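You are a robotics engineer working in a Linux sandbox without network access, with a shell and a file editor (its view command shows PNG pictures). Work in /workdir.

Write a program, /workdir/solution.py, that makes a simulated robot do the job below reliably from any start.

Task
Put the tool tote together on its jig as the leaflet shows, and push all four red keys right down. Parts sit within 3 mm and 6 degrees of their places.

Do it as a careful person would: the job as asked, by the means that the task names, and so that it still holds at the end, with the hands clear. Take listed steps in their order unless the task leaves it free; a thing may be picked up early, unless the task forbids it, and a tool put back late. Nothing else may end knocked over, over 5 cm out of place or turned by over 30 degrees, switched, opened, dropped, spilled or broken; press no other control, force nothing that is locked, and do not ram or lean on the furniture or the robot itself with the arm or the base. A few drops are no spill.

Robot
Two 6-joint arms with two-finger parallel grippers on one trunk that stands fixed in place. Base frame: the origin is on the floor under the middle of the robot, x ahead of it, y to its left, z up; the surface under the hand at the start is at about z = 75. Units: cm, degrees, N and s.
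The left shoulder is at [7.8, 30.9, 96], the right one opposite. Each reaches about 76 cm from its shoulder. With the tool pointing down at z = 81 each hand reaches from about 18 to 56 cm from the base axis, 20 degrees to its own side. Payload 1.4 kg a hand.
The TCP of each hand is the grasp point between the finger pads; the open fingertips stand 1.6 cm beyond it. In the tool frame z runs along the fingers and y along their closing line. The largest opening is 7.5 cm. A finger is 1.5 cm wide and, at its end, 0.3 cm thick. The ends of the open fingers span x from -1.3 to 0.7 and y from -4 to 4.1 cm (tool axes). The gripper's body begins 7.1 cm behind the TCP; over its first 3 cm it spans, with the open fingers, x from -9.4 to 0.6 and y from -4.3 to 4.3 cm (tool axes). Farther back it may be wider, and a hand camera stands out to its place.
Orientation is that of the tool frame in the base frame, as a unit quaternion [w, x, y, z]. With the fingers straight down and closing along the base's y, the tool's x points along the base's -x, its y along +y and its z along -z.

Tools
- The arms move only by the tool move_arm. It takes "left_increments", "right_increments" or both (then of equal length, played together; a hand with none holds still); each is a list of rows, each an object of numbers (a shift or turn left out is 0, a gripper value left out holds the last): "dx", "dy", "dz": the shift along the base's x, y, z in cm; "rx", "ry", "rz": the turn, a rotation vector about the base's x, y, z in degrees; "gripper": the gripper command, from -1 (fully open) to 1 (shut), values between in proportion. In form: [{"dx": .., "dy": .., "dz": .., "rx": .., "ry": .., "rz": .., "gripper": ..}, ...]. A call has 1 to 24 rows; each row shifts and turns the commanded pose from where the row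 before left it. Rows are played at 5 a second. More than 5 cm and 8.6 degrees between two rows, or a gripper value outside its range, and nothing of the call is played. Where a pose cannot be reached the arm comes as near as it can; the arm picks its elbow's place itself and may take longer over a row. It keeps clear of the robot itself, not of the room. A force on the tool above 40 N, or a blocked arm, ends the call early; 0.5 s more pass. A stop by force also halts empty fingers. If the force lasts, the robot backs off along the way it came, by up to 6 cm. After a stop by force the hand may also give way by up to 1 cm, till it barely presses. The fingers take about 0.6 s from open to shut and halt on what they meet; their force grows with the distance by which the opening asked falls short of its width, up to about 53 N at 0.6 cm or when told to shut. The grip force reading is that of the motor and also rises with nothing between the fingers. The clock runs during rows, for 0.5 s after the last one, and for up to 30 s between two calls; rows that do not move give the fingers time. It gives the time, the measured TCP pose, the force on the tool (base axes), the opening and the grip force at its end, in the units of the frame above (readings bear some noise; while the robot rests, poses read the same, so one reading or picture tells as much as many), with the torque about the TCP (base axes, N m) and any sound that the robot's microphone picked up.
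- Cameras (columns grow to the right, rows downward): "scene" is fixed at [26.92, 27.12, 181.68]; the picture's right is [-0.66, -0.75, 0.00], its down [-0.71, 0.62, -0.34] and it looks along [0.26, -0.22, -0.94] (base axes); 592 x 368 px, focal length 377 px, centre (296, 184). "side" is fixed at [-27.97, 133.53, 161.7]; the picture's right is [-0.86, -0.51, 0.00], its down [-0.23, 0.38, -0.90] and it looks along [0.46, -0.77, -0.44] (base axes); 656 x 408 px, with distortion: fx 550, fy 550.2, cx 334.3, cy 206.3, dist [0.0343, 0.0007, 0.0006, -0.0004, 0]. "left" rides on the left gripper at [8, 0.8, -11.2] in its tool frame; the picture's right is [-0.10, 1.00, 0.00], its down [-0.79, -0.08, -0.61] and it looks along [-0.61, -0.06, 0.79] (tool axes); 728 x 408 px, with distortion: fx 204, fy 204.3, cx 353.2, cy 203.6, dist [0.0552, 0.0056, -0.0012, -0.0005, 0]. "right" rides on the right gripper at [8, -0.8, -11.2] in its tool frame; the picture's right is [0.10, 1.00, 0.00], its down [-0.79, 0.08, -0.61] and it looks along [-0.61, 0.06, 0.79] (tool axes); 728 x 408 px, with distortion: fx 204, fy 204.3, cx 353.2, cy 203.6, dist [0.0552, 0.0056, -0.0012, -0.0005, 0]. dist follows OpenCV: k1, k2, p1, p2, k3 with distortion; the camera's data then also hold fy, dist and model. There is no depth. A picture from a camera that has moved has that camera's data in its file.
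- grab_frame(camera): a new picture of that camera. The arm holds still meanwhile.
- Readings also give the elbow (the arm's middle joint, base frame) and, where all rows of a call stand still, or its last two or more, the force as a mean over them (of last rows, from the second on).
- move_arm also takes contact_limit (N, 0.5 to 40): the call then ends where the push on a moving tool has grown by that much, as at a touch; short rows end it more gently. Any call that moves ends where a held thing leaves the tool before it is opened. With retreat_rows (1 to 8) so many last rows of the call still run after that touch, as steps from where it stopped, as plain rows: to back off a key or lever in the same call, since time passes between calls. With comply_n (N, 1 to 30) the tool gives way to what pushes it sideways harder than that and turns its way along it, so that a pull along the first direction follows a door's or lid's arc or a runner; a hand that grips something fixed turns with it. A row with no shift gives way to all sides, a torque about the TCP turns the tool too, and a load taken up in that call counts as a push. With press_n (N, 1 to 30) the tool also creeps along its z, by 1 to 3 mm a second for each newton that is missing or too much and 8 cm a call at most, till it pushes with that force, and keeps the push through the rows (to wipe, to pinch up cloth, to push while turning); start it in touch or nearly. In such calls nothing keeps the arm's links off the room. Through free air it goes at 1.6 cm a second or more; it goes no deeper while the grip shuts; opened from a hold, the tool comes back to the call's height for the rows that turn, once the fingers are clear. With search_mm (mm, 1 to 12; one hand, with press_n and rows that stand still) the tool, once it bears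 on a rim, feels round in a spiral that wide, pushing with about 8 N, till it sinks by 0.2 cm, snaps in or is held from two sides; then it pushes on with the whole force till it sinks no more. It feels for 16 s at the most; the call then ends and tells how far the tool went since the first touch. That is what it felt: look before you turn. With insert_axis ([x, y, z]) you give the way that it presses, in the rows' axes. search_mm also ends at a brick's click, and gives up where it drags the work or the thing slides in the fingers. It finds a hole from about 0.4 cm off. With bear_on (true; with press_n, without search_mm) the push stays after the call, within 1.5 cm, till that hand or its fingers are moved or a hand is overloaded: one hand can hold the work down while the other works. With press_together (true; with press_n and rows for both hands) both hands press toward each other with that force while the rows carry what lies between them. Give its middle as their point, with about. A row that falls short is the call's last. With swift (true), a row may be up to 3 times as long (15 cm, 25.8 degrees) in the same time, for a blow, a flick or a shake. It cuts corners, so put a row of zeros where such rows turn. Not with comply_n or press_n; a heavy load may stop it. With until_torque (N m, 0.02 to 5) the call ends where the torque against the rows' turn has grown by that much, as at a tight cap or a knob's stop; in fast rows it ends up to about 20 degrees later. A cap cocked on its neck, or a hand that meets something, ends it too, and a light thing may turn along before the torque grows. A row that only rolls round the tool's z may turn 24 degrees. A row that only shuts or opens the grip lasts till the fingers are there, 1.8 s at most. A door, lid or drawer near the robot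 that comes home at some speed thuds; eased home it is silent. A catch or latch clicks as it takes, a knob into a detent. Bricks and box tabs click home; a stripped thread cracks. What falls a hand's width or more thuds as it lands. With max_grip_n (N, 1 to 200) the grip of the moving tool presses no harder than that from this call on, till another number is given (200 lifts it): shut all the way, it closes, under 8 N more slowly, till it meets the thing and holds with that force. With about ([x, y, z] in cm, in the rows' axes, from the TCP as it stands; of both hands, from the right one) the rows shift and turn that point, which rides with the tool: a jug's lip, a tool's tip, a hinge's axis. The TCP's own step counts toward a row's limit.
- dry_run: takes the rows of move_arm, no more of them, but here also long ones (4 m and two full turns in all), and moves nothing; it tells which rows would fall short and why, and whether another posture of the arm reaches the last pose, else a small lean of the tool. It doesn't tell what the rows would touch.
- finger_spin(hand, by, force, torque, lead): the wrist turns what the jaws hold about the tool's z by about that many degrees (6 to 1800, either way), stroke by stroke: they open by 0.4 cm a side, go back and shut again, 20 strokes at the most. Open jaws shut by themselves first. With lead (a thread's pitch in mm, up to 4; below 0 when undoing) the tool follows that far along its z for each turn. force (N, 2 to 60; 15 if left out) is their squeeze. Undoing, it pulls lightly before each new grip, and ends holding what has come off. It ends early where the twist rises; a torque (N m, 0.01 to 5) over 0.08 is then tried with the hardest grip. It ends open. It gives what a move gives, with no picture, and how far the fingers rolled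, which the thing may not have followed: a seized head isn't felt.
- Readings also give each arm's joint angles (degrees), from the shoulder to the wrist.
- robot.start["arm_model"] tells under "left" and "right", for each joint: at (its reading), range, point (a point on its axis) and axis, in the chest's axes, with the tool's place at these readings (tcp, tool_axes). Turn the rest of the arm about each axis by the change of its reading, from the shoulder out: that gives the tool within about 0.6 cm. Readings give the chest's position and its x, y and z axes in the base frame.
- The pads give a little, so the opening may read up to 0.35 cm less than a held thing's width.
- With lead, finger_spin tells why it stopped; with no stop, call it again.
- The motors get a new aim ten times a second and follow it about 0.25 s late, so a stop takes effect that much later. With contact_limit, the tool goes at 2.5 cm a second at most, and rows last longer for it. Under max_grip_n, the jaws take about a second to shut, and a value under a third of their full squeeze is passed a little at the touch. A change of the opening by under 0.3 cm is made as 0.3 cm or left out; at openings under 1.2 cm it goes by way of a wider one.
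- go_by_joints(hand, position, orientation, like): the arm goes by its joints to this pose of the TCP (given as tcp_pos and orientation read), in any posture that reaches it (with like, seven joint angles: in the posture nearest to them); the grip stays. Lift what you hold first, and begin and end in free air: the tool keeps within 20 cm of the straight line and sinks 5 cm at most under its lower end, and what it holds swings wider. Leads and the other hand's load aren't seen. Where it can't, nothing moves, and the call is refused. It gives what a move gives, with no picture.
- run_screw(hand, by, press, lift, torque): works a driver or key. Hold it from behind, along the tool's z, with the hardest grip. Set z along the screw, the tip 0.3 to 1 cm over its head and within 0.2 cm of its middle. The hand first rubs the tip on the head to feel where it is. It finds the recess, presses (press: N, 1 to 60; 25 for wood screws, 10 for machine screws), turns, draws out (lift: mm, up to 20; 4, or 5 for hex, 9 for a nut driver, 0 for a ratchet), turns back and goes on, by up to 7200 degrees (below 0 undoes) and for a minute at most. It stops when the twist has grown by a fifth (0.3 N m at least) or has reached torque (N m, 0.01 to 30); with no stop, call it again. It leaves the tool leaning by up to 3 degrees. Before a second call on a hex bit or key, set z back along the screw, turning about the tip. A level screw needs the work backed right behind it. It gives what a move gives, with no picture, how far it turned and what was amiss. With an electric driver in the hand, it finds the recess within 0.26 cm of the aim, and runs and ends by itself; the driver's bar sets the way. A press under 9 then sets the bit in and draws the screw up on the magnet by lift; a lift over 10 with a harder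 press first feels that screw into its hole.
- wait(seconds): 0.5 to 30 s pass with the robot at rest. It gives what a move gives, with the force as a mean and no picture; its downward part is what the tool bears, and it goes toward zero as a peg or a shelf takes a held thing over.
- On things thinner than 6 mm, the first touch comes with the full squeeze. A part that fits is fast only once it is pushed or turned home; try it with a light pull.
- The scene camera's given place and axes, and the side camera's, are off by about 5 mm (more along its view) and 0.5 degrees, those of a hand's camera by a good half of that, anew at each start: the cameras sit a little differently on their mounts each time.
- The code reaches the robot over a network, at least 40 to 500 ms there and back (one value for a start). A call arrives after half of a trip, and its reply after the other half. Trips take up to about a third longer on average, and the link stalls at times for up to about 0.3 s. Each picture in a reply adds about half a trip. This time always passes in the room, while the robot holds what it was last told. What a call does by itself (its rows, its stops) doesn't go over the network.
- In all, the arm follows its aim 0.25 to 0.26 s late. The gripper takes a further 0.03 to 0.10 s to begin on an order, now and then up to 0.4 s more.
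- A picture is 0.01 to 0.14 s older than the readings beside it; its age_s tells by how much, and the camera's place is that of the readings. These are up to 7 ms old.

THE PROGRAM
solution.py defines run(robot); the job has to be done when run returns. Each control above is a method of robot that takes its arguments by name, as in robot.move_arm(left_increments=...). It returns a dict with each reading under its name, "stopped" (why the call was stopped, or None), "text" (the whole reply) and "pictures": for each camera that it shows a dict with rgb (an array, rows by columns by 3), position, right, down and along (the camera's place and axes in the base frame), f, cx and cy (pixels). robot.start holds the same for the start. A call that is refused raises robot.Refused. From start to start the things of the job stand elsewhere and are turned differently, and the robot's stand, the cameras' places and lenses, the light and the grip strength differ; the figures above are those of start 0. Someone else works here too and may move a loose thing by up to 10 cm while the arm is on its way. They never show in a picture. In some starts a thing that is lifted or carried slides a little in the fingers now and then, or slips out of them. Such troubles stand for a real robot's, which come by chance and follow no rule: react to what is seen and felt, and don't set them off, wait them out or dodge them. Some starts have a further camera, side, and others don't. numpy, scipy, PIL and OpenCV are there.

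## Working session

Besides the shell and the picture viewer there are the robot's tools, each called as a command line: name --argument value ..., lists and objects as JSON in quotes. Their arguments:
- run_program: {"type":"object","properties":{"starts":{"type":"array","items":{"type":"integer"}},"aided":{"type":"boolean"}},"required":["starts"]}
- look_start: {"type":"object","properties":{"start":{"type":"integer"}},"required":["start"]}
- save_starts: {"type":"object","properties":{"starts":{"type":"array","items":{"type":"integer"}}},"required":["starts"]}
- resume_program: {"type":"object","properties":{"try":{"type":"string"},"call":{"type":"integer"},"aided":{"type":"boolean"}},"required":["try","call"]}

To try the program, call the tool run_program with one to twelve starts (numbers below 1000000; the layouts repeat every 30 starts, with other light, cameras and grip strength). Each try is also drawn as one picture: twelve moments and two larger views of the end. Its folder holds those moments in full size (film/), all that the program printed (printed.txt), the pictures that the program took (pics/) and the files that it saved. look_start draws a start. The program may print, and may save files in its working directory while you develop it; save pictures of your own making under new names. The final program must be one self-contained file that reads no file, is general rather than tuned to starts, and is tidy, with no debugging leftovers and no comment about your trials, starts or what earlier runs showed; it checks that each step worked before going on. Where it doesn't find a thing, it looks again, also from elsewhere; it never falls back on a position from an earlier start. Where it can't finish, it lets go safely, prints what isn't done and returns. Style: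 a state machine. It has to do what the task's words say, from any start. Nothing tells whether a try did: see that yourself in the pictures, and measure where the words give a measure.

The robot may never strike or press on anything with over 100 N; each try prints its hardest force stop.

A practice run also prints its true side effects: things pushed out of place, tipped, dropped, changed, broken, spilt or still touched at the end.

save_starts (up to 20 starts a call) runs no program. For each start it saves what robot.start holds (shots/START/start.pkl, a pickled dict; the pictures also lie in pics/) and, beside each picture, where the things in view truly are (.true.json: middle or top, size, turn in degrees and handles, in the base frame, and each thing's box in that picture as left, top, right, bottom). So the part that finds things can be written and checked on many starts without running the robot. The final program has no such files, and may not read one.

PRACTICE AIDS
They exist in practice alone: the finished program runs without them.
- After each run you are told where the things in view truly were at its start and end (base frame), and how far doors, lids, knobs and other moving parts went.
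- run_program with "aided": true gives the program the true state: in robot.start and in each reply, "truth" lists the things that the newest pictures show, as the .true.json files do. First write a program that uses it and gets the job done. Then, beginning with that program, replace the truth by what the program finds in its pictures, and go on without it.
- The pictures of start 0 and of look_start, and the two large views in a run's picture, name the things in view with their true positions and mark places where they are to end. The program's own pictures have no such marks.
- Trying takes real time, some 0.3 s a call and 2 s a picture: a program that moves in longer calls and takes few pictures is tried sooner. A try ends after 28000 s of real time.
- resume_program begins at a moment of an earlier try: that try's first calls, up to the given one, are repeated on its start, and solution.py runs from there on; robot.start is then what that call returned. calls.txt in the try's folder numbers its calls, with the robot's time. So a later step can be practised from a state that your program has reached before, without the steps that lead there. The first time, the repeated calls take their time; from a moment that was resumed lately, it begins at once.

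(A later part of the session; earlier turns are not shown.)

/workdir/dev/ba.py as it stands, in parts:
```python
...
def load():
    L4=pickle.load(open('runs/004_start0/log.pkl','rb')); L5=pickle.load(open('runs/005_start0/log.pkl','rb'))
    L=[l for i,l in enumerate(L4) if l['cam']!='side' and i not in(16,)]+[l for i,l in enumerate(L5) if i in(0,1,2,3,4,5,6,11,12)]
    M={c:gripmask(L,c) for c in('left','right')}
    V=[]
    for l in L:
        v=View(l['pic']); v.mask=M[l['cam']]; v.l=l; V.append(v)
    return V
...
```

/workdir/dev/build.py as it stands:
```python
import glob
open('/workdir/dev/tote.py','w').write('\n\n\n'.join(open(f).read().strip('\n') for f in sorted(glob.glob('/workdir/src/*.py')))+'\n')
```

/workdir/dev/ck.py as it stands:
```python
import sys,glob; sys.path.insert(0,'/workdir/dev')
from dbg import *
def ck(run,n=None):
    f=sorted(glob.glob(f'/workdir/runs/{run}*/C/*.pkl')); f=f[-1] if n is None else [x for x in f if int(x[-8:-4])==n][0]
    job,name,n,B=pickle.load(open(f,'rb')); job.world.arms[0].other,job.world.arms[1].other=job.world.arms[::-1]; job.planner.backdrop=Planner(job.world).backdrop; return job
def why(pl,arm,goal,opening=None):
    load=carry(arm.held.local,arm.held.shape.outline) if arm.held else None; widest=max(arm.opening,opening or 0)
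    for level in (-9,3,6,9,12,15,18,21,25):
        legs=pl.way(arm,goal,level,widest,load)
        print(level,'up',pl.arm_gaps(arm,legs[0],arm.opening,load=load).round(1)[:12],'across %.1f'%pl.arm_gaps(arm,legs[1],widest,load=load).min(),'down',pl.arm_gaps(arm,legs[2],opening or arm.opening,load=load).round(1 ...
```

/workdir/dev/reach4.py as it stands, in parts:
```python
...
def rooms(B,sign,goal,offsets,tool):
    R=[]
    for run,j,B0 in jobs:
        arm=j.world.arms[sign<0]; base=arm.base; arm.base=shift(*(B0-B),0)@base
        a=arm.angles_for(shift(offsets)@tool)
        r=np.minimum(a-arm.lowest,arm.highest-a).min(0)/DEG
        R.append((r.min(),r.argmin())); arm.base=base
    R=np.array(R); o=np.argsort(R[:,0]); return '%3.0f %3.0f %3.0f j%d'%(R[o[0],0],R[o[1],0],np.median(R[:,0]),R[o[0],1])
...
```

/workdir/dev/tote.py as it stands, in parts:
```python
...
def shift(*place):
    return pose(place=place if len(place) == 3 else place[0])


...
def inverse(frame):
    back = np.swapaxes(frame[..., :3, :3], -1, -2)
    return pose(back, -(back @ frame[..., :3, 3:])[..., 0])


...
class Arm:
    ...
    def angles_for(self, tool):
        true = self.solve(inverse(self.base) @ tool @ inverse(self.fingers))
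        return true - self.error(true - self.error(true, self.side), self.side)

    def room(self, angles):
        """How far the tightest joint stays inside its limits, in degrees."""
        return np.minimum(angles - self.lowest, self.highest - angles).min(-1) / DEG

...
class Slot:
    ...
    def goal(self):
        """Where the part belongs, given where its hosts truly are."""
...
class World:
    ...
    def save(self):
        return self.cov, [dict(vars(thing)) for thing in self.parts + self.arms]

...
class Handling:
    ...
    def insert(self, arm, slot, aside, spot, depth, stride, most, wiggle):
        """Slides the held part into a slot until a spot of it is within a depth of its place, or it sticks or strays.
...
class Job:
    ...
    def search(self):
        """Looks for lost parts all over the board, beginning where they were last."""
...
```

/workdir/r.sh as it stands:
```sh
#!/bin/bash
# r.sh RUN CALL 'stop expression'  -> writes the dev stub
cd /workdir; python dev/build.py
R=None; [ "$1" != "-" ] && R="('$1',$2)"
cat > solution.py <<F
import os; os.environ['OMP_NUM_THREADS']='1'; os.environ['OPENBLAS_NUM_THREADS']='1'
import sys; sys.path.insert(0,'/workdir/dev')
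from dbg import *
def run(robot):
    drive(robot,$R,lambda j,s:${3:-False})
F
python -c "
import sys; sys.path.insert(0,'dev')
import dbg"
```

```bash
cd /workdir; python - <<'F'
from PIL import Image
import json
d='runs/063_start78/pics/'
names=['858_left','865_left','871_left','890_left','914_left','969_left','974_left','981_left']
im=Image.open(d+names[0]+'.png'); print(im.size)
W,H=im.size
out=Image.new('RGB',(W*2,H*4))
for i,n in enumerate(names):
    out.paste(Image.open(d+n+'.png'),((i%2)*W,(i//2)*H))
out.save('v/s78.png')
F
```

```text
(728, 408)
```

View /workdir/v/s78.png

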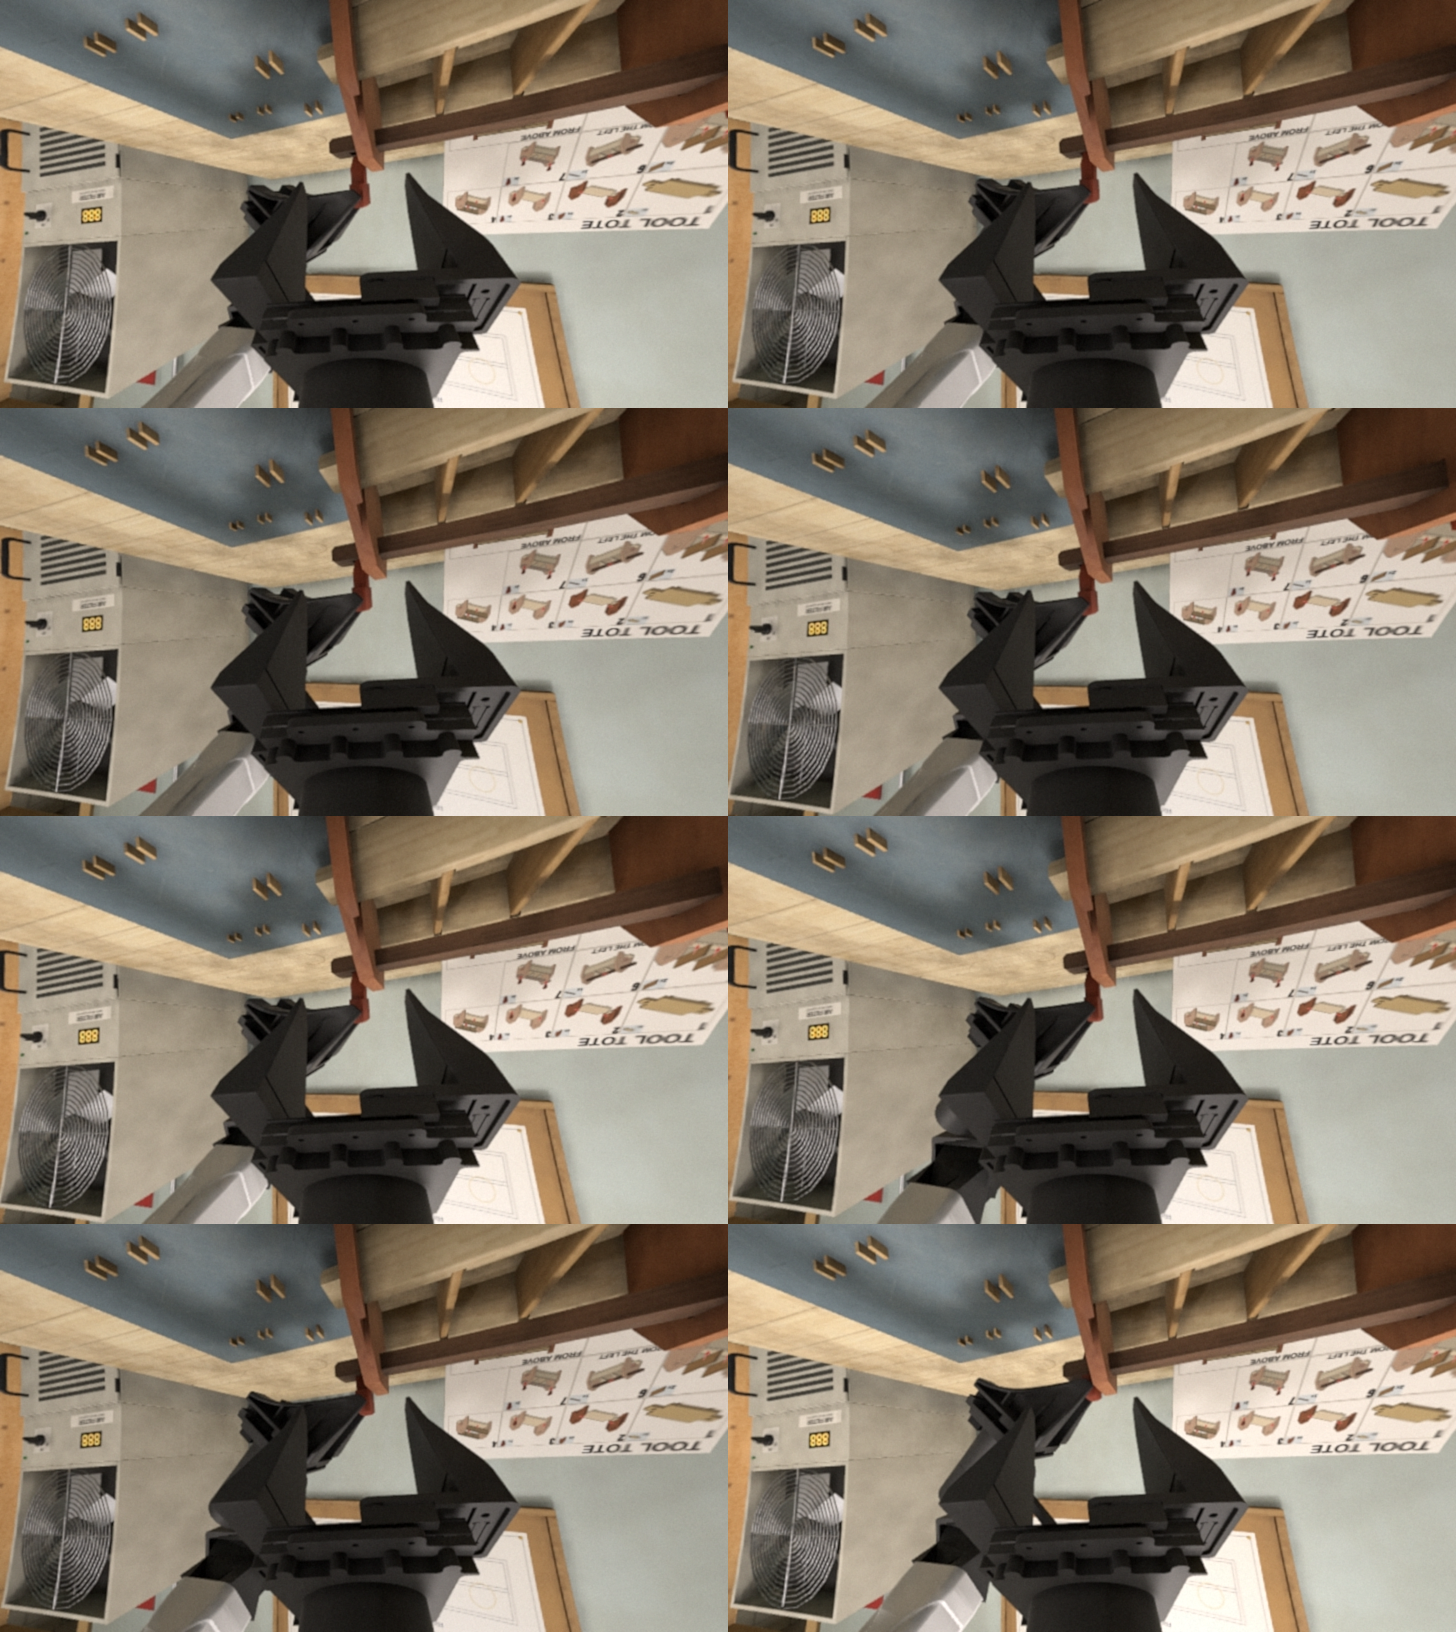

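```bash
cd /workdir; cp solution.py final_v1.py; rm -rf src_bak11; cp -r src src_bak11; cat dev/dbg.py
./r.sh - - ; cat solution.py; sync
```

```text
"""dev harness: logging, overlays, checkpoints"""
import sys,os,pickle,time,copy
sys.path.insert(0,'/workdir/dev')
import tote
from tote import *
np.set_printoptions(precision=2,suppress=True,linewidth=220)
class Proxy:
    def __init__(s,robot): s.r=robot; s.start=robot.start; s.Refused=robot.Refused; s.n=0; s.truth=robot.start.get('truth'); s.pic=None; s.B=s.hold=s.job=None; s.t=0; s.last=None
    def __getattr__(s,k):
        if k.startswith('__'): raise AttributeError(k)
        def f(**kw):
            s.n+=1; r=getattr(s.r,k)(**kw)
            if r.get('truth'): s.truth=r['truth']
            if k=='grab_frame': s.pic=r['pictures'][kw['camera']]
            elif k!='dry_run': s.t=r.get('t',s.t); s.last=r
            if k=='dry_run' and 'would meet' in r['text']: log(' dry',r['text'][:120])
            if k not in ('grab_frame','dry_run') and (r['stopped'] or 'out of reach' in r['text'] or 'ound' in r['text'] or 'heard' in r['text']): log('!!',r['stopped'],[l for l in r['text'].split('\n') if not l.startswith(('left_','right_','chest','t:','truth'))][:4])
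            return r
        return f
    def __reduce__(s): return (Dummy,())
class Dummy: pass
P=None
def log(*a):
    with open('log.txt','a') as f: print(f'[{P.n if P else 0}]',*a,file=f)
def overlay(world,arm,v,sc=1,rgb=None):
    rgb=np.clip(v.smooth-12,0,255) if rgb is None else rgb
    im=cv2.resize((255*(rgb[:,:,::-1]/255.)**.7).astype(np.uint8),None,fx=sc,fy=sc,interpolation=cv2.INTER_CUBIC)
    so=world.solids(arm); wh,k,X_,u,n=v.edges(so,range(len(so)-1))
    for x,i in zip(((u+.5)*sc-.5).round().astype(int),wh):
        c=(0,255,0) if i>=len(world.fixed) else (255,255,0)
        im[x[1]:x[1]+1+(sc>1),x[0]:x[0]+1+(sc>1)]=c
    return np.ascontiguousarray(im[::-1,::-1])
_look=World.look; NL=[0]
def look(s,arm,*a,**k):
    os.makedirs('L',exist_ok=True); t=time.process_time(); pre=s.save(); pre=(pre[0].astype(np.float64),[{k_:(v_ if not isinstance(v_,(Body,Arm,Shape,Proxy)) else ('ref',(s.parts+s.arms).index(v_)) if v_ in s.parts+s.arms else 'keep') for k_,v_ in d.items()} for d in pre[1]])
    v=_look(s,arm,*a,**k); dt=time.process_time()-t
    post=s.save(); post=(post[0],[{k_:(v_ if not isinstance(v_,(Body,Arm,Shape,Proxy)) else ('ref',(s.parts+s.arms).index(v_)) if v_ in s.parts+s.arms else 'keep') for k_,v_ in d.items()} for d in post[1]])
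    pic=dict(P.pic); rgb=pic.pop('rgb'); pic['png']=cv2.imencode('.png',rgb,[cv2.IMWRITE_PNG_COMPRESSION,1])[1]
    pickle.dump(dict(pre=pre,post=post,pic=pic,arm=arm.name,args=(a,k),truth=P.truth,cam=v.pose),open(f'L/{P.n:04d}.pkl','wb'))
    if not os.path.exists('L/world.pkl'): pickle.dump(s,open('L/world.pkl','wb'))
    log('look',arm.name,'fit %.2f'%v.fit,'%.1fs'%dt,' '.join('%s:%.2f'%(b.name,q) for b,q in v.shares.items() if q is not None and b.block is not None))
    return v
def install(robot):
    global P
    P=Proxy(robot); World.look=look; return P
def load(run,n,which='post',w=None):
    w=w or pickle.load(open(f'{run}/L/world.pkl','rb')); d=pickle.load(open(f'{run}/L/{int(n):04d}.pkl','rb')); th=w.parts+w.arms
    w.arms[0].other,w.arms[1].other=w.arms[::-1]; w.cov=d[which][0]; w.carriage,w.palm=carriage_shape(),palm_shape()
    for t,st in zip(th,d[which][1]):
        for k,v in st.items():
            if isinstance(v,str) and v=='keep': continue
            setattr(t,k,th[v[1]] if isinstance(v,tuple) and len(v)==2 and isinstance(v[0],str) and v[0]=='ref' else v)
    pic=d['pic']; pic['rgb']=cv2.imdecode(pic['png'],1); v=View(pic); v.rgb=pic['rgb']; arm=[a for a in w.arms if a.name==d['arm']][0]; v.pose=arm.camera
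    class Rb:
        def grab_frame(s,camera): return dict(pictures={camera:pic})
    arm.robot=Rb()
    return w,arm,v,d

# ---- job harness
def fmt(T):
    r=Rotation.from_matrix(T[:3,:3]).as_rotvec()/DEG
    return '(%.2f %.2f %.2f)'%tuple(T[:3,3])
def d6(d): return '(%.2f %.2f %.2f | %.1f %.1f %.1f)'%tuple(d/spread(1,1))
NAMES={'tote end':'end','tote side':'side','tote divider':'divider','tote handle':'handle','tenon key':'key','tote bottom':'bottom'}
def versus(part):
    if not P.truth or P.B is None: return ''
    c=centre_of(part)[:3,3]; ts=[t for t in P.truth if NAMES.get(t['name'])==part.name]
    if not ts: return ''
    t=min(ts,key=lambda t:np.linalg.norm(np.array(t['centre'])-P.B-c)); p=np.array(t['centre'])-P.B
    return 'true(%.1f %.1f %.1f y%.0f t%.0f) est-true(%.2f %.2f %.2f)'%(*p,t['yaw'],t['tilt'],*(c-p))
def trace(cls,name,after):
    f=getattr(cls,name)
    def g(s,*a,**k):
        r=f(s,*a,**k); after(s,r,*a,**k); return r
    setattr(cls,name,g)
def traces():
    def slide(s,r,goal,pace=0,touching=False): log(' slide',s.name[0],'T' if touching else '','to',fmt(goal),'miss',d6(s.miss(goal)),'F',s.force.round(0))
    trace(Arm,'slide',slide)
    trace(Arm,'grip',lambda s,r,o:log(' grip',s.name[0],o,'->',s.opening))
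    trace(Planner,'travel',lambda s,r,arm,goal,o=None:log(' travel',arm.name[0],fmt(goal),'miss',d6(arm.miss(goal)),'room %.0f'%arm.room(arm.angles)))
    def watch(s,r,arm,o=None):
        p=arm.held; J=P.job
        log(' watch',p.name,'at',d6(apart(p.pose,J.slot.goal)),'inhand',d6(apart(inverse(CONTACT)@p.local@(inverse(p.local) if P.hold is None else P.hold)@CONTACT,SAME)),versus(p))
    trace(Handling,'watch',watch)
    def take(s,r,g): P.hold=squared(g.hold); log(' took',g.arm.name,g.part.name,'merit %.2f'%g.merit,'open',g.opening,[i for i,h in enumerate(KINDS[g.part.name].lifts) if h is g.hold])
    trace(Handling,'take',take)
    def pr(*a):
        import traceback
        e=sys.exc_info()[1]; log('##',*a); print(*[str(x)[:130] for x in a])
        if e is not None and not isinstance(e,Setback): log('##!',traceback.format_exc()); print('CRASH')
    tote.print=pr
    trace(Handling,'stroke',lambda s,r,arm,a,b,spot,force=0,wiggle=None:log(' stroke f',np.round(force,1),'W' if wiggle is not None else '','to',d6(apart(b@shift(spot),P.job.slot.goal@shift(spot)))[:18],'at',d6(-s.offset(arm,P.job.slot.goal,spot)),'F',arm.force.round(0)))
    trace(Handling,'press',lambda s,r,arm,tool,spot,d,f:log(' press',f,'miss',d6(arm.miss(tool,spot)),'F',arm.force.round(0),P.job.slot.part and versus(P.job.slot.part)))
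    trace(Handling,'post_observer',lambda s,r,*a:log(' observer',s.observer and fmt(s.observer.camera)))
    def follow(s,r,*a,**k):
        with open('K.pkl','ab') as f: pickle.dump((s.name,s.angles,s.aim,s.force,P.last[s.name+'_ft_torque'],s.side,s.bias,s.held and s.held.name,a[1:],a[0]),f)
    trace(Arm,'follow',follow)
    trace(World,'recapture',lambda s,r,arm,v,p,*a:log(' recapture',arm.name,p.name,r,'%.2f'%v.shares.get(p,-1),len(a[2])))
    trace(Handling,'confirm',lambda s,r,arm,p:log(' confirm',p.name,fmt(p.pose),versus(p)))
    trace(Handling,'find',lambda s,r,arm,v,p,near=None:r and log(' find',p.name,fmt(p.pose),p.pose[2,:3],'yaw %.0f'%np.degrees(np.arctan2(*(-p.pose[1::-1,2] if p.name=='key' else p.pose[1::-1,0]))),versus(p)))
def drive(robot,resume=None,stop=None):
    import traceback
    rb=install(robot); traces(); os.makedirs('C',exist_ok=True)
    if resume:
        import glob
        job,name,rb.n,B=pickle.load(open(glob.glob(f'/workdir/runs/{resume[0]}*/C/{resume[1]:04d}*.pkl')[0],'rb')); job.robot=rb
        if B is not None: rb.B=B
        for a in job.world.arms:
            a.robot=rb
            if not hasattr(a,'lens'): a.lens=Lens(pickle.load(open('/workdir/shots/0/start.pkl','rb'))['pictures'][a.name])
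        job.world.arms[0].other,job.world.arms[1].other=job.world.arms[::-1]
        fresh=leaflet()
        for a,b in zip(job.slots,fresh): a.offsets,a.holds,a.nominal,a.relays=b.offsets,b.holds,b.nominal,0
        state=getattr(job,name)
        rb.start=dict(pickle.load(open('/workdir/shots/0/start.pkl','rb')),truth=rb.truth); rb.start['pictures'].pop('side',0); f2=Job(rb)
        for a,b in ((job,f2),(job.planner,f2.planner),(job.hands,f2.hands),(job.world,f2.world),*zip(job.slots,f2.slots),*zip(job.world.arms,f2.world.arms),*zip(job.world.parts,f2.world.parts)):
            for k,v in vars(b).items():
                if not hasattr(a,k) or k in ('shape','backdrop'): setattr(a,k,v)
    else:
        job=Job(rb); state=job.find_jig
        e=[t for t in rb.truth or [] if t['name']=='tote end']
        if len({tuple(t['centre']) for t in e})==2: rb.B=np.array([e[0]['centre'][0]-5,np.mean(list({t['centre'][1] for t in e})),76.1])
    rb.job=job
    try:
        while state:
            log('==',state.__name__,job.slot and job.slot.label,'t=%.0f'%rb.t,*([d6(apart(job.slot.part.pose,job.slot.nominal)),versus(job.slot.part)] if job.slot and job.slot.part else []))
            pickle.dump((job,state.__name__,rb.n,getattr(rb,'B',None)),open(f'C/{rb.n:04d}.pkl','wb'))
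            if stop and stop(job,state.__name__): break
            state=job.step(state) if hasattr(job,'step') else state()
    except Exception: log(traceback.format_exc()); print(traceback.format_exc()[-600:])
    return job
import os; os.environ['OMP_NUM_THREADS']='1'; os.environ['OPENBLAS_NUM_THREADS']='1'
import sys; sys.path.insert(0,'/workdir/dev')
from dbg import *
def run(robot):
    drive(robot,None,lambda j,s:False)
```

run_program --starts '[60,62,78]' --aided true

```text
start 60: the program ran to its end; ended at 1556 s after 872 calls; force stops 0; side effects: none; picture: runs/064_start60/film.png
truly, at the start (base frame, cm): tote end middle [56.5, -29.2, 83.4], turned -90.0 degrees; tote handle middle [50.5, 38.5, 76.9], turned -172.0 degrees; tote end middle [56.5, 15.2, 83.4], turned 90.0 degrees; tenon key middle [46.9, 28.2, 76.8], turned -107.0 degrees; tote side middle [51.5, -37.0, 78.6], turned 0.0 degrees; tenon key middle [45.8, 20.2, 76.8], turned 57.0 degrees; tote side middle [51.5, -43.0, 78.6], turned 180.0 degrees; tenon key middle [47.5, 14.7, 76.8], turned -30.0 degrees; tote divider middle [56.5, 22.0, 78.5], turned 0.0 degrees; tenon key middle [39.6, 7.3, 76.8], turned 135.0 degrees; tote divider middle [56.5, 27.5, 78.5], turned 0.0 degrees; tote bottom middle [51.5, -7.0, 78.7], turned -90.0 degrees; tool tote jig board middle [49.0, -7.0, 77.2], turned -90.0 degrees
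truly, at the end (base frame, cm): tote end middle [51.4, -17.8, 83.4], turned -90.0 degrees; tote handle middle [51.4, -7.0, 88.3], turned 90.0 degrees; tote end middle [51.5, 3.8, 83.4], turned 90.0 degrees; tenon key middle [51.4, -19.3, 79.7], turned 90.0 degrees; tote side middle [46.5, -7.0, 82.4], turned 90.0 degrees; tenon key middle [51.4, -19.1, 88.9], turned 90.0 degrees; tote side middle [56.5, -7.0, 82.4], turned -90.0 degrees; tenon key middle [51.5, 5.2, 79.7], turned -90.0 degrees; tote divider middle [51.5, -10.5, 82.3], turned 0.0 degrees; tenon key middle [51.5, 5.2, 88.9], turned -90.0 degrees; tote divider middle [51.4, -3.5, 82.3], turned 0.0 degrees
The tote is together, with all four keys down.

start 62: the program ran to its end; ended at 1336 s after 827 calls; force stops 0; side effects: none; picture: runs/064_start62/film.png
truly, at the start (base frame, cm): tote end middle [56.5, -24.2, 83.4], turned -90.0 degrees; tote handle middle [42.5, 43.7, 76.9], turned 7.0 degrees; tote end middle [56.5, 20.2, 83.4], turned 90.0 degrees; tenon key middle [44.4, 30.6, 76.8], turned 97.0 degrees; tote side middle [51.5, -32.0, 78.6], turned 0.0 degrees; tenon key middle [33.4, 23.8, 76.8], turned -81.0 degrees; tote side middle [51.5, -38.0, 78.6], turned 180.0 degrees; tenon key middle [33.0, 20.3, 76.8], turned -11.0 degrees; tote divider middle [56.5, 27.0, 78.5], turned 0.0 degrees; tenon key middle [39.5, 15.2, 76.8], turned 86.0 degrees; tote divider middle [56.5, 32.5, 78.5], turned 0.0 degrees; tote bottom middle [51.5, -2.0, 78.7], turned -90.0 degrees; tool tote jig board middle [49.0, -2.0, 77.2], turned -90.0 degrees
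truly, at the end (base frame, cm): tote end middle [51.4, -12.8, 83.4], turned -90.0 degrees; tote handle middle [51.4, -2.1, 88.3], turned -90.0 degrees; tote end middle [51.4, 8.7, 83.4], turned 90.0 degrees; tenon key middle [51.4, -14.2, 88.9], turned 90.0 degrees; tote side middle [46.4, -2.0, 82.4], turned 90.0 degrees; tenon key middle [51.4, 10.1, 79.7], turned -90.0 degrees; tote side middle [56.4, -2.0, 82.4], turned -90.0 degrees; tenon key middle [51.4, 10.1, 88.9], turned -90.0 degrees; tote divider middle [51.4, -5.5, 82.3], turned 0.0 degrees; tenon key middle [51.4, -14.3, 79.7], turned 90.0 degrees; tote divider middle [51.4, 1.5, 82.3], turned 0.0 degrees
handle, check_fit: the handle is not in its place
The tote is together, with all four keys down.

start 78: the program ran to its end; ended at 1358 s after 822 calls; force stops 0; side effects: none; picture: runs/064_start78/film.png
truly, at the start (base frame, cm): tote end middle [56.5, -24.2, 83.4], turned -90.0 degrees; tote handle middle [44.2, 39.6, 76.9], turned 169.0 degrees; tote end middle [56.5, 20.2, 83.4], turned 90.0 degrees; tenon key middle [45.7, 28.8, 76.8], turned -74.0 degrees; tote side middle [51.5, -32.0, 78.6], turned 0.0 degrees; tenon key middle [41.5, 26.9, 78.9], turned -90.0 degrees; tote side middle [51.5, -38.0, 78.6], turned 180.0 degrees; tenon key middle [46.2, 23.9, 76.8], turned 143.0 degrees; tote divider middle [56.5, 27.0, 78.5], turned 0.0 degrees; tenon key middle [40.6, 8.7, 76.8], turned 177.0 degrees; tote divider middle [56.5, 32.5, 78.5], turned 0.0 degrees; tote bottom middle [51.5, -2.0, 78.7], turned -90.0 degrees; tool tote jig board middle [49.0, -2.0, 77.2], turned -90.0 degrees
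truly, at the end (base frame, cm): tote end middle [51.5, -12.8, 83.4], turned -90.0 degrees; tote handle middle [51.5, -2.0, 88.3], turned 90.0 degrees; tote end middle [51.5, 8.7, 83.4], turned 90.0 degrees; tenon key middle [51.5, 10.2, 88.9], turned -90.0 degrees; tote side middle [46.5, -2.0, 82.4], turned 90.0 degrees; tenon key middle [51.5, 10.1, 79.7], turned -90.0 degrees; tote side middle [56.5, -2.0, 82.4], turned -90.0 degrees; tenon key middle [51.5, -14.3, 79.7], turned 90.0 degrees; tote divider middle [51.5, -5.5, 82.3], turned 0.0 degrees; tenon key middle [51.4, -14.1, 88.9], turned 90.0 degrees; tote divider middle [51.5, 1.5, 82.3], turned 0.0 degrees
The tote is together, with all four keys down.
```

```bash
cd /workdir; sync; cat > dev/room.py <<'F'
import sys; sys.path.insert(0,'dev')
from ck import *
import tote as T, numpy as np,re,os
np.set_printoptions(precision=1,suppress=True,linewidth=200)
for d in sorted(sum((glob.glob(f'runs/{r}*') for r in sys.argv[1:]),[])):
    if not os.path.exists(d+'/log.txt'): continue
    log=open(d+'/log.txt').read()
    for n,lab in re.findall(r'^\[(\d+)\] == release (right key of the handle|left key of the handle)',log,re.M):
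        try: j=ck(d[5:],int(n))
        except Exception as e: continue
        a=j.arm; out=[]
        for off in (3.2,0):
            q=a.angles_for(T.shift(0,0,off)@j.slot.goal@T.inverse(a.held.local))
            m=np.minimum(q-a.lowest,a.highest-q)/T.DEG; out.append('j%d %5.1f'%(m.argmin(),m.min()))
        tool=j.slot.goal@T.inverse(a.held.local)
        opts=[a.room(a.angles_for(T.shift(0,0,3.2)@j.slot.goal@h)) for h in j.slot.holds]
        print(d[5:],lab[0],out,'lean %.0f'%np.degrees(np.arccos(-tool[2,2])),'rooms(45,40,50)',np.array(opts),'base',a.base[:2,3],'q',q/T.DEG)
F
python dev/room.py 055 058 064 | sort -k2,2 -s; grep -n "== \(push_handle\|release handle\|check_fit handle\|regrip\|recover\)\|##" runs/064_start62/log.txt
```

```text
055_start40 l ['j5  15.6', 'j5  15.6'] lean 44 rooms(45,40,50) [15.  14.  15.8] base [-48.4   2.9] q [ -5.   41.4  68.1  61.1  44.6 -98.4]
055_start41 l ['j5  18.9', 'j5  18.8'] lean 45 rooms(45,40,50) [17.2 16.2 18. ] base [-43.    2.3] q [ -5.   34.2  80.8  59.   46.7 -95.2]
055_start42 l ['j3  15.4', 'j5  21.1'] lean 44 rooms(45,40,50) [16.1 14.9 17. ] base [-50.1  -3.1] q [  1.4  47.6  57.5  76.3  43.4 -92.9]
055_start43 l ['j5  18.5', 'j5  18.5'] lean 45 rooms(45,40,50) [18.5 17.7 19.3] base [-48.7   2.2] q [ -5.3  45.7  62.   66.7  44.6 -95.6]
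055_start44 l ['j5  11.3', 'j5  11.3'] lean 45 rooms(45,40,50) [11.4 11.4 11.1] base [-48.8   7.7] q [ -12.    44.1   64.6   57.5   43.8 -102.7]
055_start45 l ['j5   1.4', 'j5   1.3'] lean 50 rooms(45,40,50) [2.6 3.1 1.6] base [-49.   11.8] q [ -15.9   46.1   65.2   48.2   49.9 -112.7]
058_start46 l ['j5  21.6', 'j5  21.6'] lean 44 rooms(45,40,50) [20.6 19.7 21.3] base [-46.5   2.8] q [ -6.8  39.   73.5  66.8  42.  -92.4]
058_start47 l ['j5  19.8', 'j5  19.8'] lean 45 rooms(45,40,50) [19.6 18.7 20.2] base [-49.4   2.5] q [ -5.2  44.3  64.2  64.2  45.7 -94.2]
058_start48 l ['j5  18.4', 'j5  18.4'] lean 44 rooms(45,40,50) [17.9 17.1 18.5] base [-48.9   2.8] q [ -5.7  43.5  64.2  64.5  43.7 -95.6]
058_start49 l ['j5  18.0', 'j5  18.0'] lean 46 rooms(45,40,50) [17.9 17.1 18.6] base [-51.5   2.4] q [ -5.6  48.7  57.1  71.3  44.2 -95.9]
058_start50 l ['j5  20.6', 'j5  20.6'] lean 46 rooms(45,40,50) [20.4 19.6 21.2] base [-49.7   2.5] q [ -5.1  45.   63.   65.7  46.  -93.3]
058_start51 l ['j5  16.9', 'j5  16.9'] lean 45 rooms(45,40,50) [17.1 16.3 17.9] base [-49.5   2.2] q [ -5.1  45.5  61.8  67.5  44.2 -97.1]
064_start60 l ['j5  10.1', 'j5  10.1'] lean 45 rooms(45,40,50) [10.2 10.1 10. ] base [-49.2   7.1] q [ -10.6   44.4   64.8   57.8   46.  -103.9]
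064_start62 l ['j5  19.1', 'j5  19.1'] lean 44 rooms(45,40,50) [18.3 17.5 19.1] base [-48.6   2.3] q [ -5.2  43.   65.5  63.6  44.  -94.9]
064_start78 l ['j5  18.6', 'j5  18.5'] lean 45 rooms(45,40,50) [17.7 16.9 18.3] base [-48.7   2.8] q [ -5.6  43.9  64.7  63.6  45.2 -95.4]
055_start40 r ['j3  20.7', 'j5  25.6'] lean 45 rooms(45,40,50) [20.9 19.2 22.3] base [-48.6   1.1] q [  1.2  45.6  61.8  70.9 -43.3  88.4]
055_start41 r ['j3  22.6', 'j5  28.3'] lean 49 rooms(45,40,50) [23.9 22.3 25.5] base [-44.2   2.3] q [ -1.4  39.6  75.3  69.2 -51.2  85.7]
055_start42 r ['j5  13.5', 'j5  13.5'] lean 45 rooms(45,40,50) [12.9 12.2 13.4] base [-48.3  -3. ] q [  6.6  42.6  65.8  61.8 -44.9 100.4]
055_start44 r ['j3  12.6', 'j3  18.7'] lean 44 rooms(45,40,50) [12.9 12.7 12.7] base [-49.6   6.6] q [ -5.4  47.3  57.5  79.1 -43.2  79.4]
055_start45 r ['j3   1.5', 'j3   7.7'] lean 44 rooms(45,40,50) [ 1.2  2.3 -0.5] base [-49.4  11.9] q [-11.8  52.8  48.5  90.1 -42.5  74.7]
058_start46 r ['j5  22.8', 'j5  22.8'] lean 47 rooms(45,40,50) [22.  20.5 23.5] base [-46.5   2. ] q [ -0.4  38.3  76.2  67.4 -46.9  91.3]
058_start47 r ['j3  15.5', 'j5  21.2'] lean 44 rooms(45,40,50) [15.2 13.6 16.7] base [-50.9   1.4] q [  1.   48.5  56.6  76.1 -42.6  92.8]
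058_start48 r ['j3  21.4', 'j5  22.4'] lean 44 rooms(45,40,50) [22.3 20.6 23.7] base [-49.    1.5] q [  1.5  44.5  62.6  70.2 -41.3  91.6]
058_start49 r ['j5  25.8', 'j5  25.8'] lean 44 rooms(45,40,50) [26.  24.5 27.4] base [-48.9   1.9] q [  0.6  39.7  70.3  62.  -43.7  88.2]
058_start50 r ['j3  16.5', 'j3  22.3'] lean 50 rooms(45,40,50) [15.2 13.5 16.7] base [-52.9   2. ] q [  0.3  50.1  56.8  75.4 -48.5  87.2]
058_start51 r ['j3  17.7', 'j3  23.8'] lean 44 rooms(45,40,50) [18.9 17.3 20.3] base [-49.2   1.6] q [  0.5  47.1  58.9  74.  -44.1  89.5]
064_start60 r ['j3   9.1', 'j3  15.2'] lean 43 rooms(45,40,50) [9.2 9.  8.9] base [-50.5   7.4] q [ -6.6  49.3  54.1  82.5 -45.6  80.4]
064_start62 r ['j3  20.2', 'j5  20.9'] lean 44 rooms(45,40,50) [20.  18.5 21.3] base [-49.3   1.8] q [  1.2  45.3  61.5  71.4 -42.7  93.2]
064_start78 r ['j3  21.9', 'j5  22.6'] lean 45 rooms(45,40,50) [22.1 20.4 23.5] base [-49.    1.6] q [  1.3  45.   62.8  69.8 -42.6  91.4]
603:[548] == regrip handle t=883
616:[562] == push_handle handle t=908
653:[594] == release handle t=948
657:[598] == check_fit handle t=953 (-0.05 0.05 -0.00 | 0.1 -0.1 -0.3) true(0.0 0.1 12.2 y-90 t0) est-true(-0.05 -0.05 -0.00)
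663:[608] ## handle, check_fit: the handle is not in its place
664:[608] == recover handle t=971
667:[608] == regrip handle t=971
680:[619] == push_handle handle t=986
696:[632] == release handle t=998
700:[636] == check_fit handle t=1003 (-0.09 0.02 0.00 | 0.1 -0.1 -0.1) true(-0.1 0.0 12.2 y-90 t0) est-true(0.01 0.02 0.00)
899:[825] ## The tote is together, with all four keys down.
```

```bash
cd /workdir; for r in 061_start62 060_start60; do ls runs/$r/pics | grep png | tail -52 | tr '\n' ' '; echo; echo; done; sed -n 645,666p runs/064_start62/log.txt | cut -c1-230
```

```text
787_left.png 790_left.png 795_left.png 800_left.png 802_left.png 805_left.png 810_left.png 812_left.png 825_right.png 828_right.png 831_right.png 835_right.png 844_left.png 845_right.png 849_left.png 850_right.png 852_left.png 853_right.png 857_left.png 858_right.png 860_left.png 861_right.png 865_left.png 866_right.png 868_left.png 869_right.png 880_right.png 882_right.png 884_right.png 891_right.png 895_right.png 897_right.png 902_right.png 913_left.png 914_right.png 917_left.png 918_right.png 922_left.png 923_right.png 928_left.png 929_right.png 933_left.png 934_right.png 935_left.png 936_right.png 939_right.png 940_left.png 950_right.png 956_right.png 959_right.png 964_left.png 969_right.png 

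785_right.png 786_left.png 789_left.png 790_right.png 800_left.png 806_left.png 809_left.png 812_left.png 817_left.png 819_left.png 825_left.png 831_left.png 833_left.png 846_right.png 851_right.png 854_right.png 857_right.png 869_left.png 870_right.png 872_left.png 873_right.png 877_left.png 878_right.png 880_left.png 881_right.png 885_left.png 886_right.png 888_left.png 889_right.png 900_right.png 902_right.png 910_right.png 916_right.png 919_right.png 923_right.png 934_left.png 935_right.png 938_left.png 939_right.png 943_left.png 944_right.png 948_left.png 949_right.png 951_left.png 952_right.png 955_right.png 956_left.png 967_right.png 970_right.png 973_right.png 978_left.png 983_right.png 

[589]  stroke f [-0. -0. -0.]  to (0.00 0.20 0.00 |  at (0.27 0.32 -0.10 | 0.3 -0.1 0.4) F [-2.  1.  0.]
[590] look right fit 0.78 0.4s end:0.79 end:0.69 divider:0.38 divider:0.24 handle:0.88
[591] look left fit 0.85 0.5s bottom:0.81 end:0.83 end:0.51 handle:0.47 key:0.78
[591]  watch handle at (0.10 0.29 -0.01 | 0.3 -0.1 0.2) inhand (-0.19 -0.01 -0.16 | -0.8 0.2 -0.5) true(0.0 0.2 12.2 y-90 t0) est-true(0.03 -0.11 -0.00)
[592]  slide l  to (-0.02 14.11 12.98) miss (-0.05 -0.05 -0.05 | -0.2 0.1 -0.1) F [-4.  2. -0.]
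[593] look right fit 0.73 0.5s end:0.50 end:0.64 divider:0.58 divider:0.39 handle:0.89
[594] look left fit 0.84 0.5s bottom:0.79 end:0.81 end:0.57 handle:0.37 key:0.81
[594]  watch handle at (0.09 0.12 0.00 | 0.2 -0.1 0.2) inhand (-0.18 -0.01 -0.16 | -0.8 0.3 -0.5) true(0.0 -0.1 12.3 y-90 t0) est-true(0.01 -0.06 -0.09)
[594] == release handle t=948
[595]  grip l 3.34 -> 3.35
[597] look left fit 0.83 0.6s bottom:0.74 end:0.86 end:0.54 side:0.36 side:0.75 handle:0.83 key:0.85
[598] look right fit 0.68 0.3s end:0.88 end:0.38 divider:0.40 divider:0.24 handle:0.90
[598] == check_fit handle t=953 (-0.05 0.05 -0.00 | 0.1 -0.1 -0.3) true(0.0 0.1 12.2 y-90 t0) est-true(-0.05 -0.05 -0.00)
[601]  travel r (-27.66 -47.81 26.93) miss (-0.16 -0.04 0.16 | -0.4 -0.7 -0.3) room 5
[604]  travel l (-6.51 0.30 19.91) miss (-0.14 -0.06 0.01 | -0.2 -0.6 0.1) room 15
[605] look left fit 0.74 0.6s bottom:0.86 end:0.83 end:0.85 side:0.33 side:0.10 divider:0.19 divider:0.13 handle:0.83
[607]  travel l (-5.51 3.48 19.85) miss (0.06 -0.01 0.10 | -0.2 -0.0 0.1) room 29
[608] look left fit 0.77 0.6s bottom:0.95 end:0.75 end:0.78 side:0.49 divider:0.46 divider:0.12 handle:0.95 key:0.83
[608] ## handle, check_fit: the handle is not in its place
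[608] == recover handle t=971
[608] == next_slot handle t=971
[608] == fetch handle t=971
```

```bash
cd /workdir; python - <<'F'
from PIL import Image
items=[('061_start62',n) for n in ['835_right','844_left','845_right','852_left','902_right','913_left']]+[('060_start60',n) for n in ['857_right','869_left','870_right','872_left','923_right','934_left']]
W,H=380,300
out=Image.new('RGB',(W*3,H*4))
for i,(r,n) in enumerate(items):
    im=Image.open(f'runs/{r}/pics/{n}.png').rotate(180)
    box=(250,130,480,312) if 'right' in n else (240,130,520,350)
    out.paste(im.crop(box).resize((W,H),Image.BICUBIC).point(lambda v:255*(v/255)**.7),((i%3)*W,(i//3)*H))
out.save('v/s62.png')
F
```

```text
(no output)
```

View /workdir/v/s62.png

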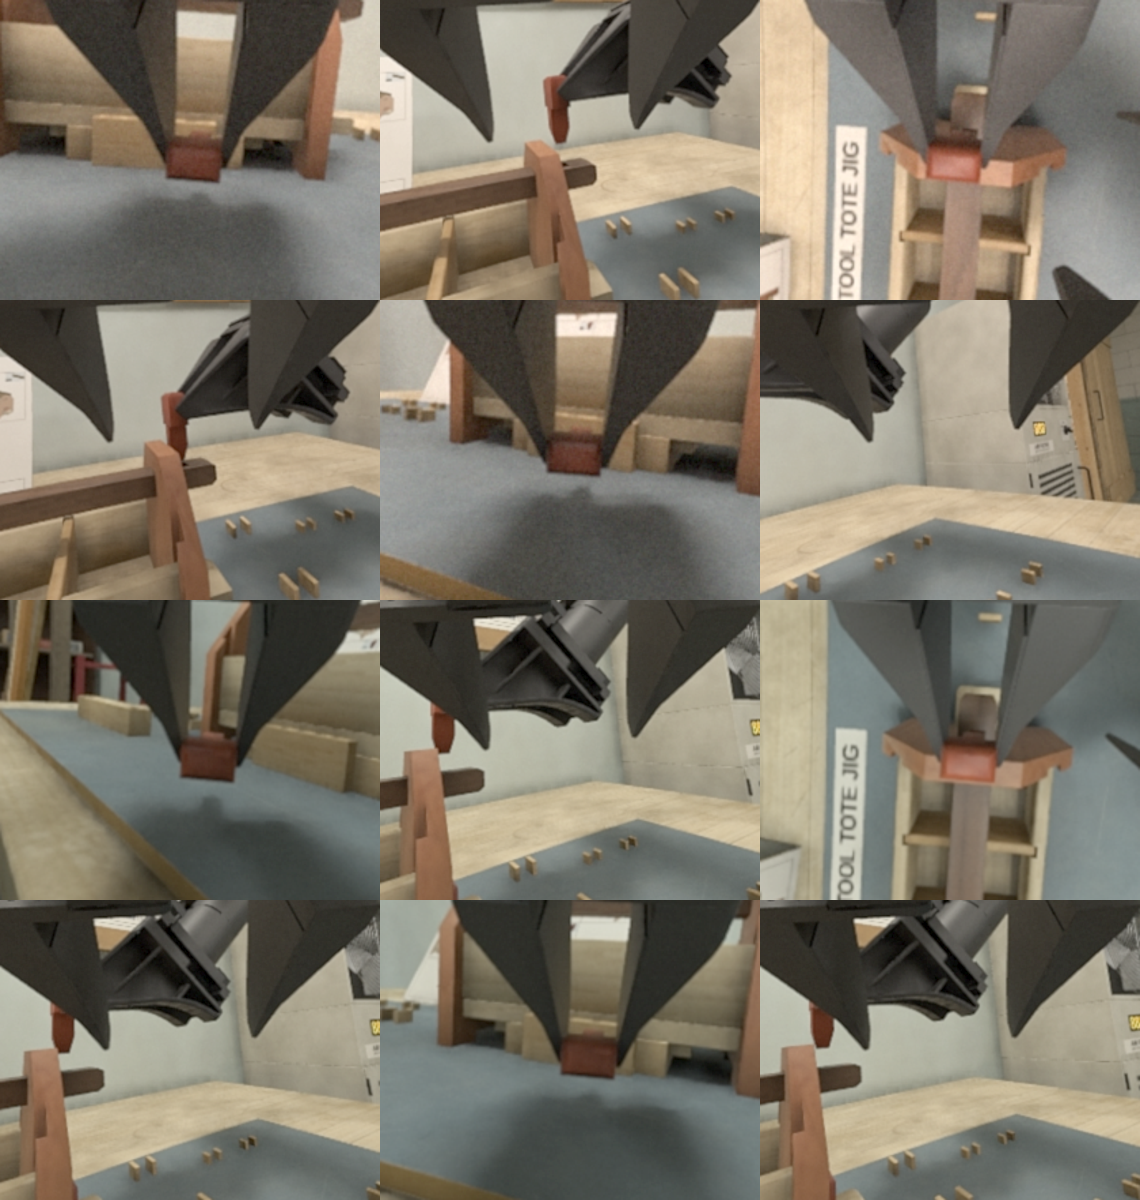

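```bash
cd /workdir; python - <<'F'
import glob,re,numpy as np
rows=[]
for f in sorted(glob.glob('runs/05[2-8]*/log.txt')+glob.glob('runs/064*/log.txt')):
    lab='';cur=None
    for l in open(f):
        m=re.match(r'\[(\d+)\] == (\w+) (.*?) t=',l)
        if m: st,lab=m[2],m[3]
        if ' took ' in l: cur=[f.split('/')[1],lab,l.split()[0],np.zeros(3),0,''];rows.append(cur)
        m=re.search(r'watch key at .*?inhand \((.*?)\|(.*?)\)',l)
        if m and cur:
            r=np.array(m[2].split(),float); cur[3]=np.where(abs(r)>abs(cur[3]),r,cur[3]); cur[5]=st if st=='fit_key' else cur[5]
        if 'recapture' in l and 'key True' in l and cur: cur[4]+=1
rows=[r for r in rows if r[5]]
A=np.abs([r[3] for r in rows]); print(len(rows),np.percentile(A,[50,80,90,97,100],axis=0))
for r in rows:
    if max(abs(r[3][0]),abs(r[3][2]))>3.5: print(r)
F
```

```text
60 [[0.2   0.7   0.3  ]
 [0.62  1.62  0.5  ]
 [1.31  3.02  0.82 ]
 [2.192 4.923 2.669]
 [2.6   5.5   3.1  ]]
```

```bash
cd /workdir; python - <<'F'
import json,numpy as np,sys
sys.path.insert(0,'dev')
from scipy.spatial.transform import Rotation as R
np.set_printoptions(precision=1,suppress=True)
def cam(r,n):
    j=json.load(open(f'runs/{r}/pics/{n}.json')); j=j.get('camera',j)
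    return np.array(j['position']),np.array([j['right'],j['down'],j['along']]).T
print(open('runs/061_start62/pics/845_right.json').read()[:400])
for r,ns,ref in (('061_start62',[845,850,853,858,861,866,869,914,918,923],918),('060_start60',[870,873,878,881,886,889,935,939,944],939),('063_start78',[849,853,859,866,872,875,880,884,967,970,975],970)):
    p0,R0=cam(r,f'{ref}_right')
    for n in ns:
        p,Rr=cam(r,f'{n}_right'); print(r,n,p,np.degrees(R.from_matrix(Rr@R0.T).as_rotvec()))
F
```

```text
{"position": [50.66, -17.35, 108.66], "right": [0.9967, 0.044, 0.069], "down": [0.0508, -0.9936, -0.1011], "along": [0.0641, 0.1042, -0.9925], "f": 204.0, "cx": 353.2, "cy": 203.6, "fy": 204.3, "dist": [0.0552, 0.0056, -0.0012, -0.0005, 0], "model": "radial", "age_s": 0.103}
061_start62 845 [ 50.7 -17.4 108.7] [ 0.5 -0.9 -0.3]
061_start62 850 [ 50.7 -17.  107.4] [ 0.5 -0.2  0.1]
061_start62 853 [ 50.7 -17.  107.4] [ 0.5 -0.2  0.1]
061_start62 858 [ 50.7 -17.  107.4] [ 0.5 -0.2  0.1]
061_start62 861 [ 50.7 -17.  107.4] [ 0.5 -0.2  0.1]
061_start62 866 [ 50.7 -17.  107.4] [ 0.5 -0.2  0.1]
061_start62 869 [ 50.7 -17.  107.4] [ 0.5 -0.2  0.1]
061_start62 914 [ 50.7 -17.1 108.6] [ 0.4 -0.4 -0.4]
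061_start62 918 [ 50.7 -16.6 107.3] [-0. -0.  0.]
061_start62 923 [ 50.8 -16.8 107.6] [-0.  -0.  -0.3]
060_start60 870 [ 51.  -23.6 108.8] [ 0.3  0.4 -0.5]
060_start60 873 [ 51.  -23.6 108.8] [ 0.3  0.4 -0.5]
060_start60 878 [ 51.  -23.6 108.8] [ 0.3  0.4 -0.5]
060_start60 881 [ 51.  -23.6 108.8] [ 0.3  0.4 -0.5]
060_start60 886 [ 51.  -23.6 108.8] [ 0.3  0.4 -0.5]
060_start60 889 [ 51.  -23.6 108.8] [ 0.3  0.4 -0.5]
060_start60 935 [ 50.8 -23.7 108.9] [ 0.4  0.  -0.3]
060_start60 939 [ 50.8 -23.1 108.1] [-0. -0. -0.]
060_start60 944 [ 50.8 -22.7 106.7] [-0.5 -0.4 -0.1]
063_start78 849 [ 50.2 -16.6 108.4] [ 0.1  0.3 -0. ]
063_start78 853 [ 52.2 -16.5 107.1] [1.1 8.5 4.1]
063_start78 859 [ 52.1 -16.4 107.2] [1.3 8.5 4.7]
063_start78 866 [ 52.1 -16.4 106.6] [2.2 8.8 4. ]
063_start78 872 [ 52.1 -16.3 106.6] [1.7 8.8 4.1]
063_start78 875 [ 52.3 -16.3 106.7] [2.1 9.2 3.6]
063_start78 880 [ 52.3 -16.3 106.7] [2.1 9.2 3.6]
063_start78 884 [ 52.1 -16.1 107.3] [0.8 8.9 4.5]
063_start78 967 [ 50.2 -16.4 108.3] [ 0.3  0.6 -0.7]
063_start78 970 [ 50.  -15.8 107.2] [ 0. -0.  0.]
063_start78 975 [ 50.2 -15.6 105.7] [-0.4  0.4 -0.2]
```

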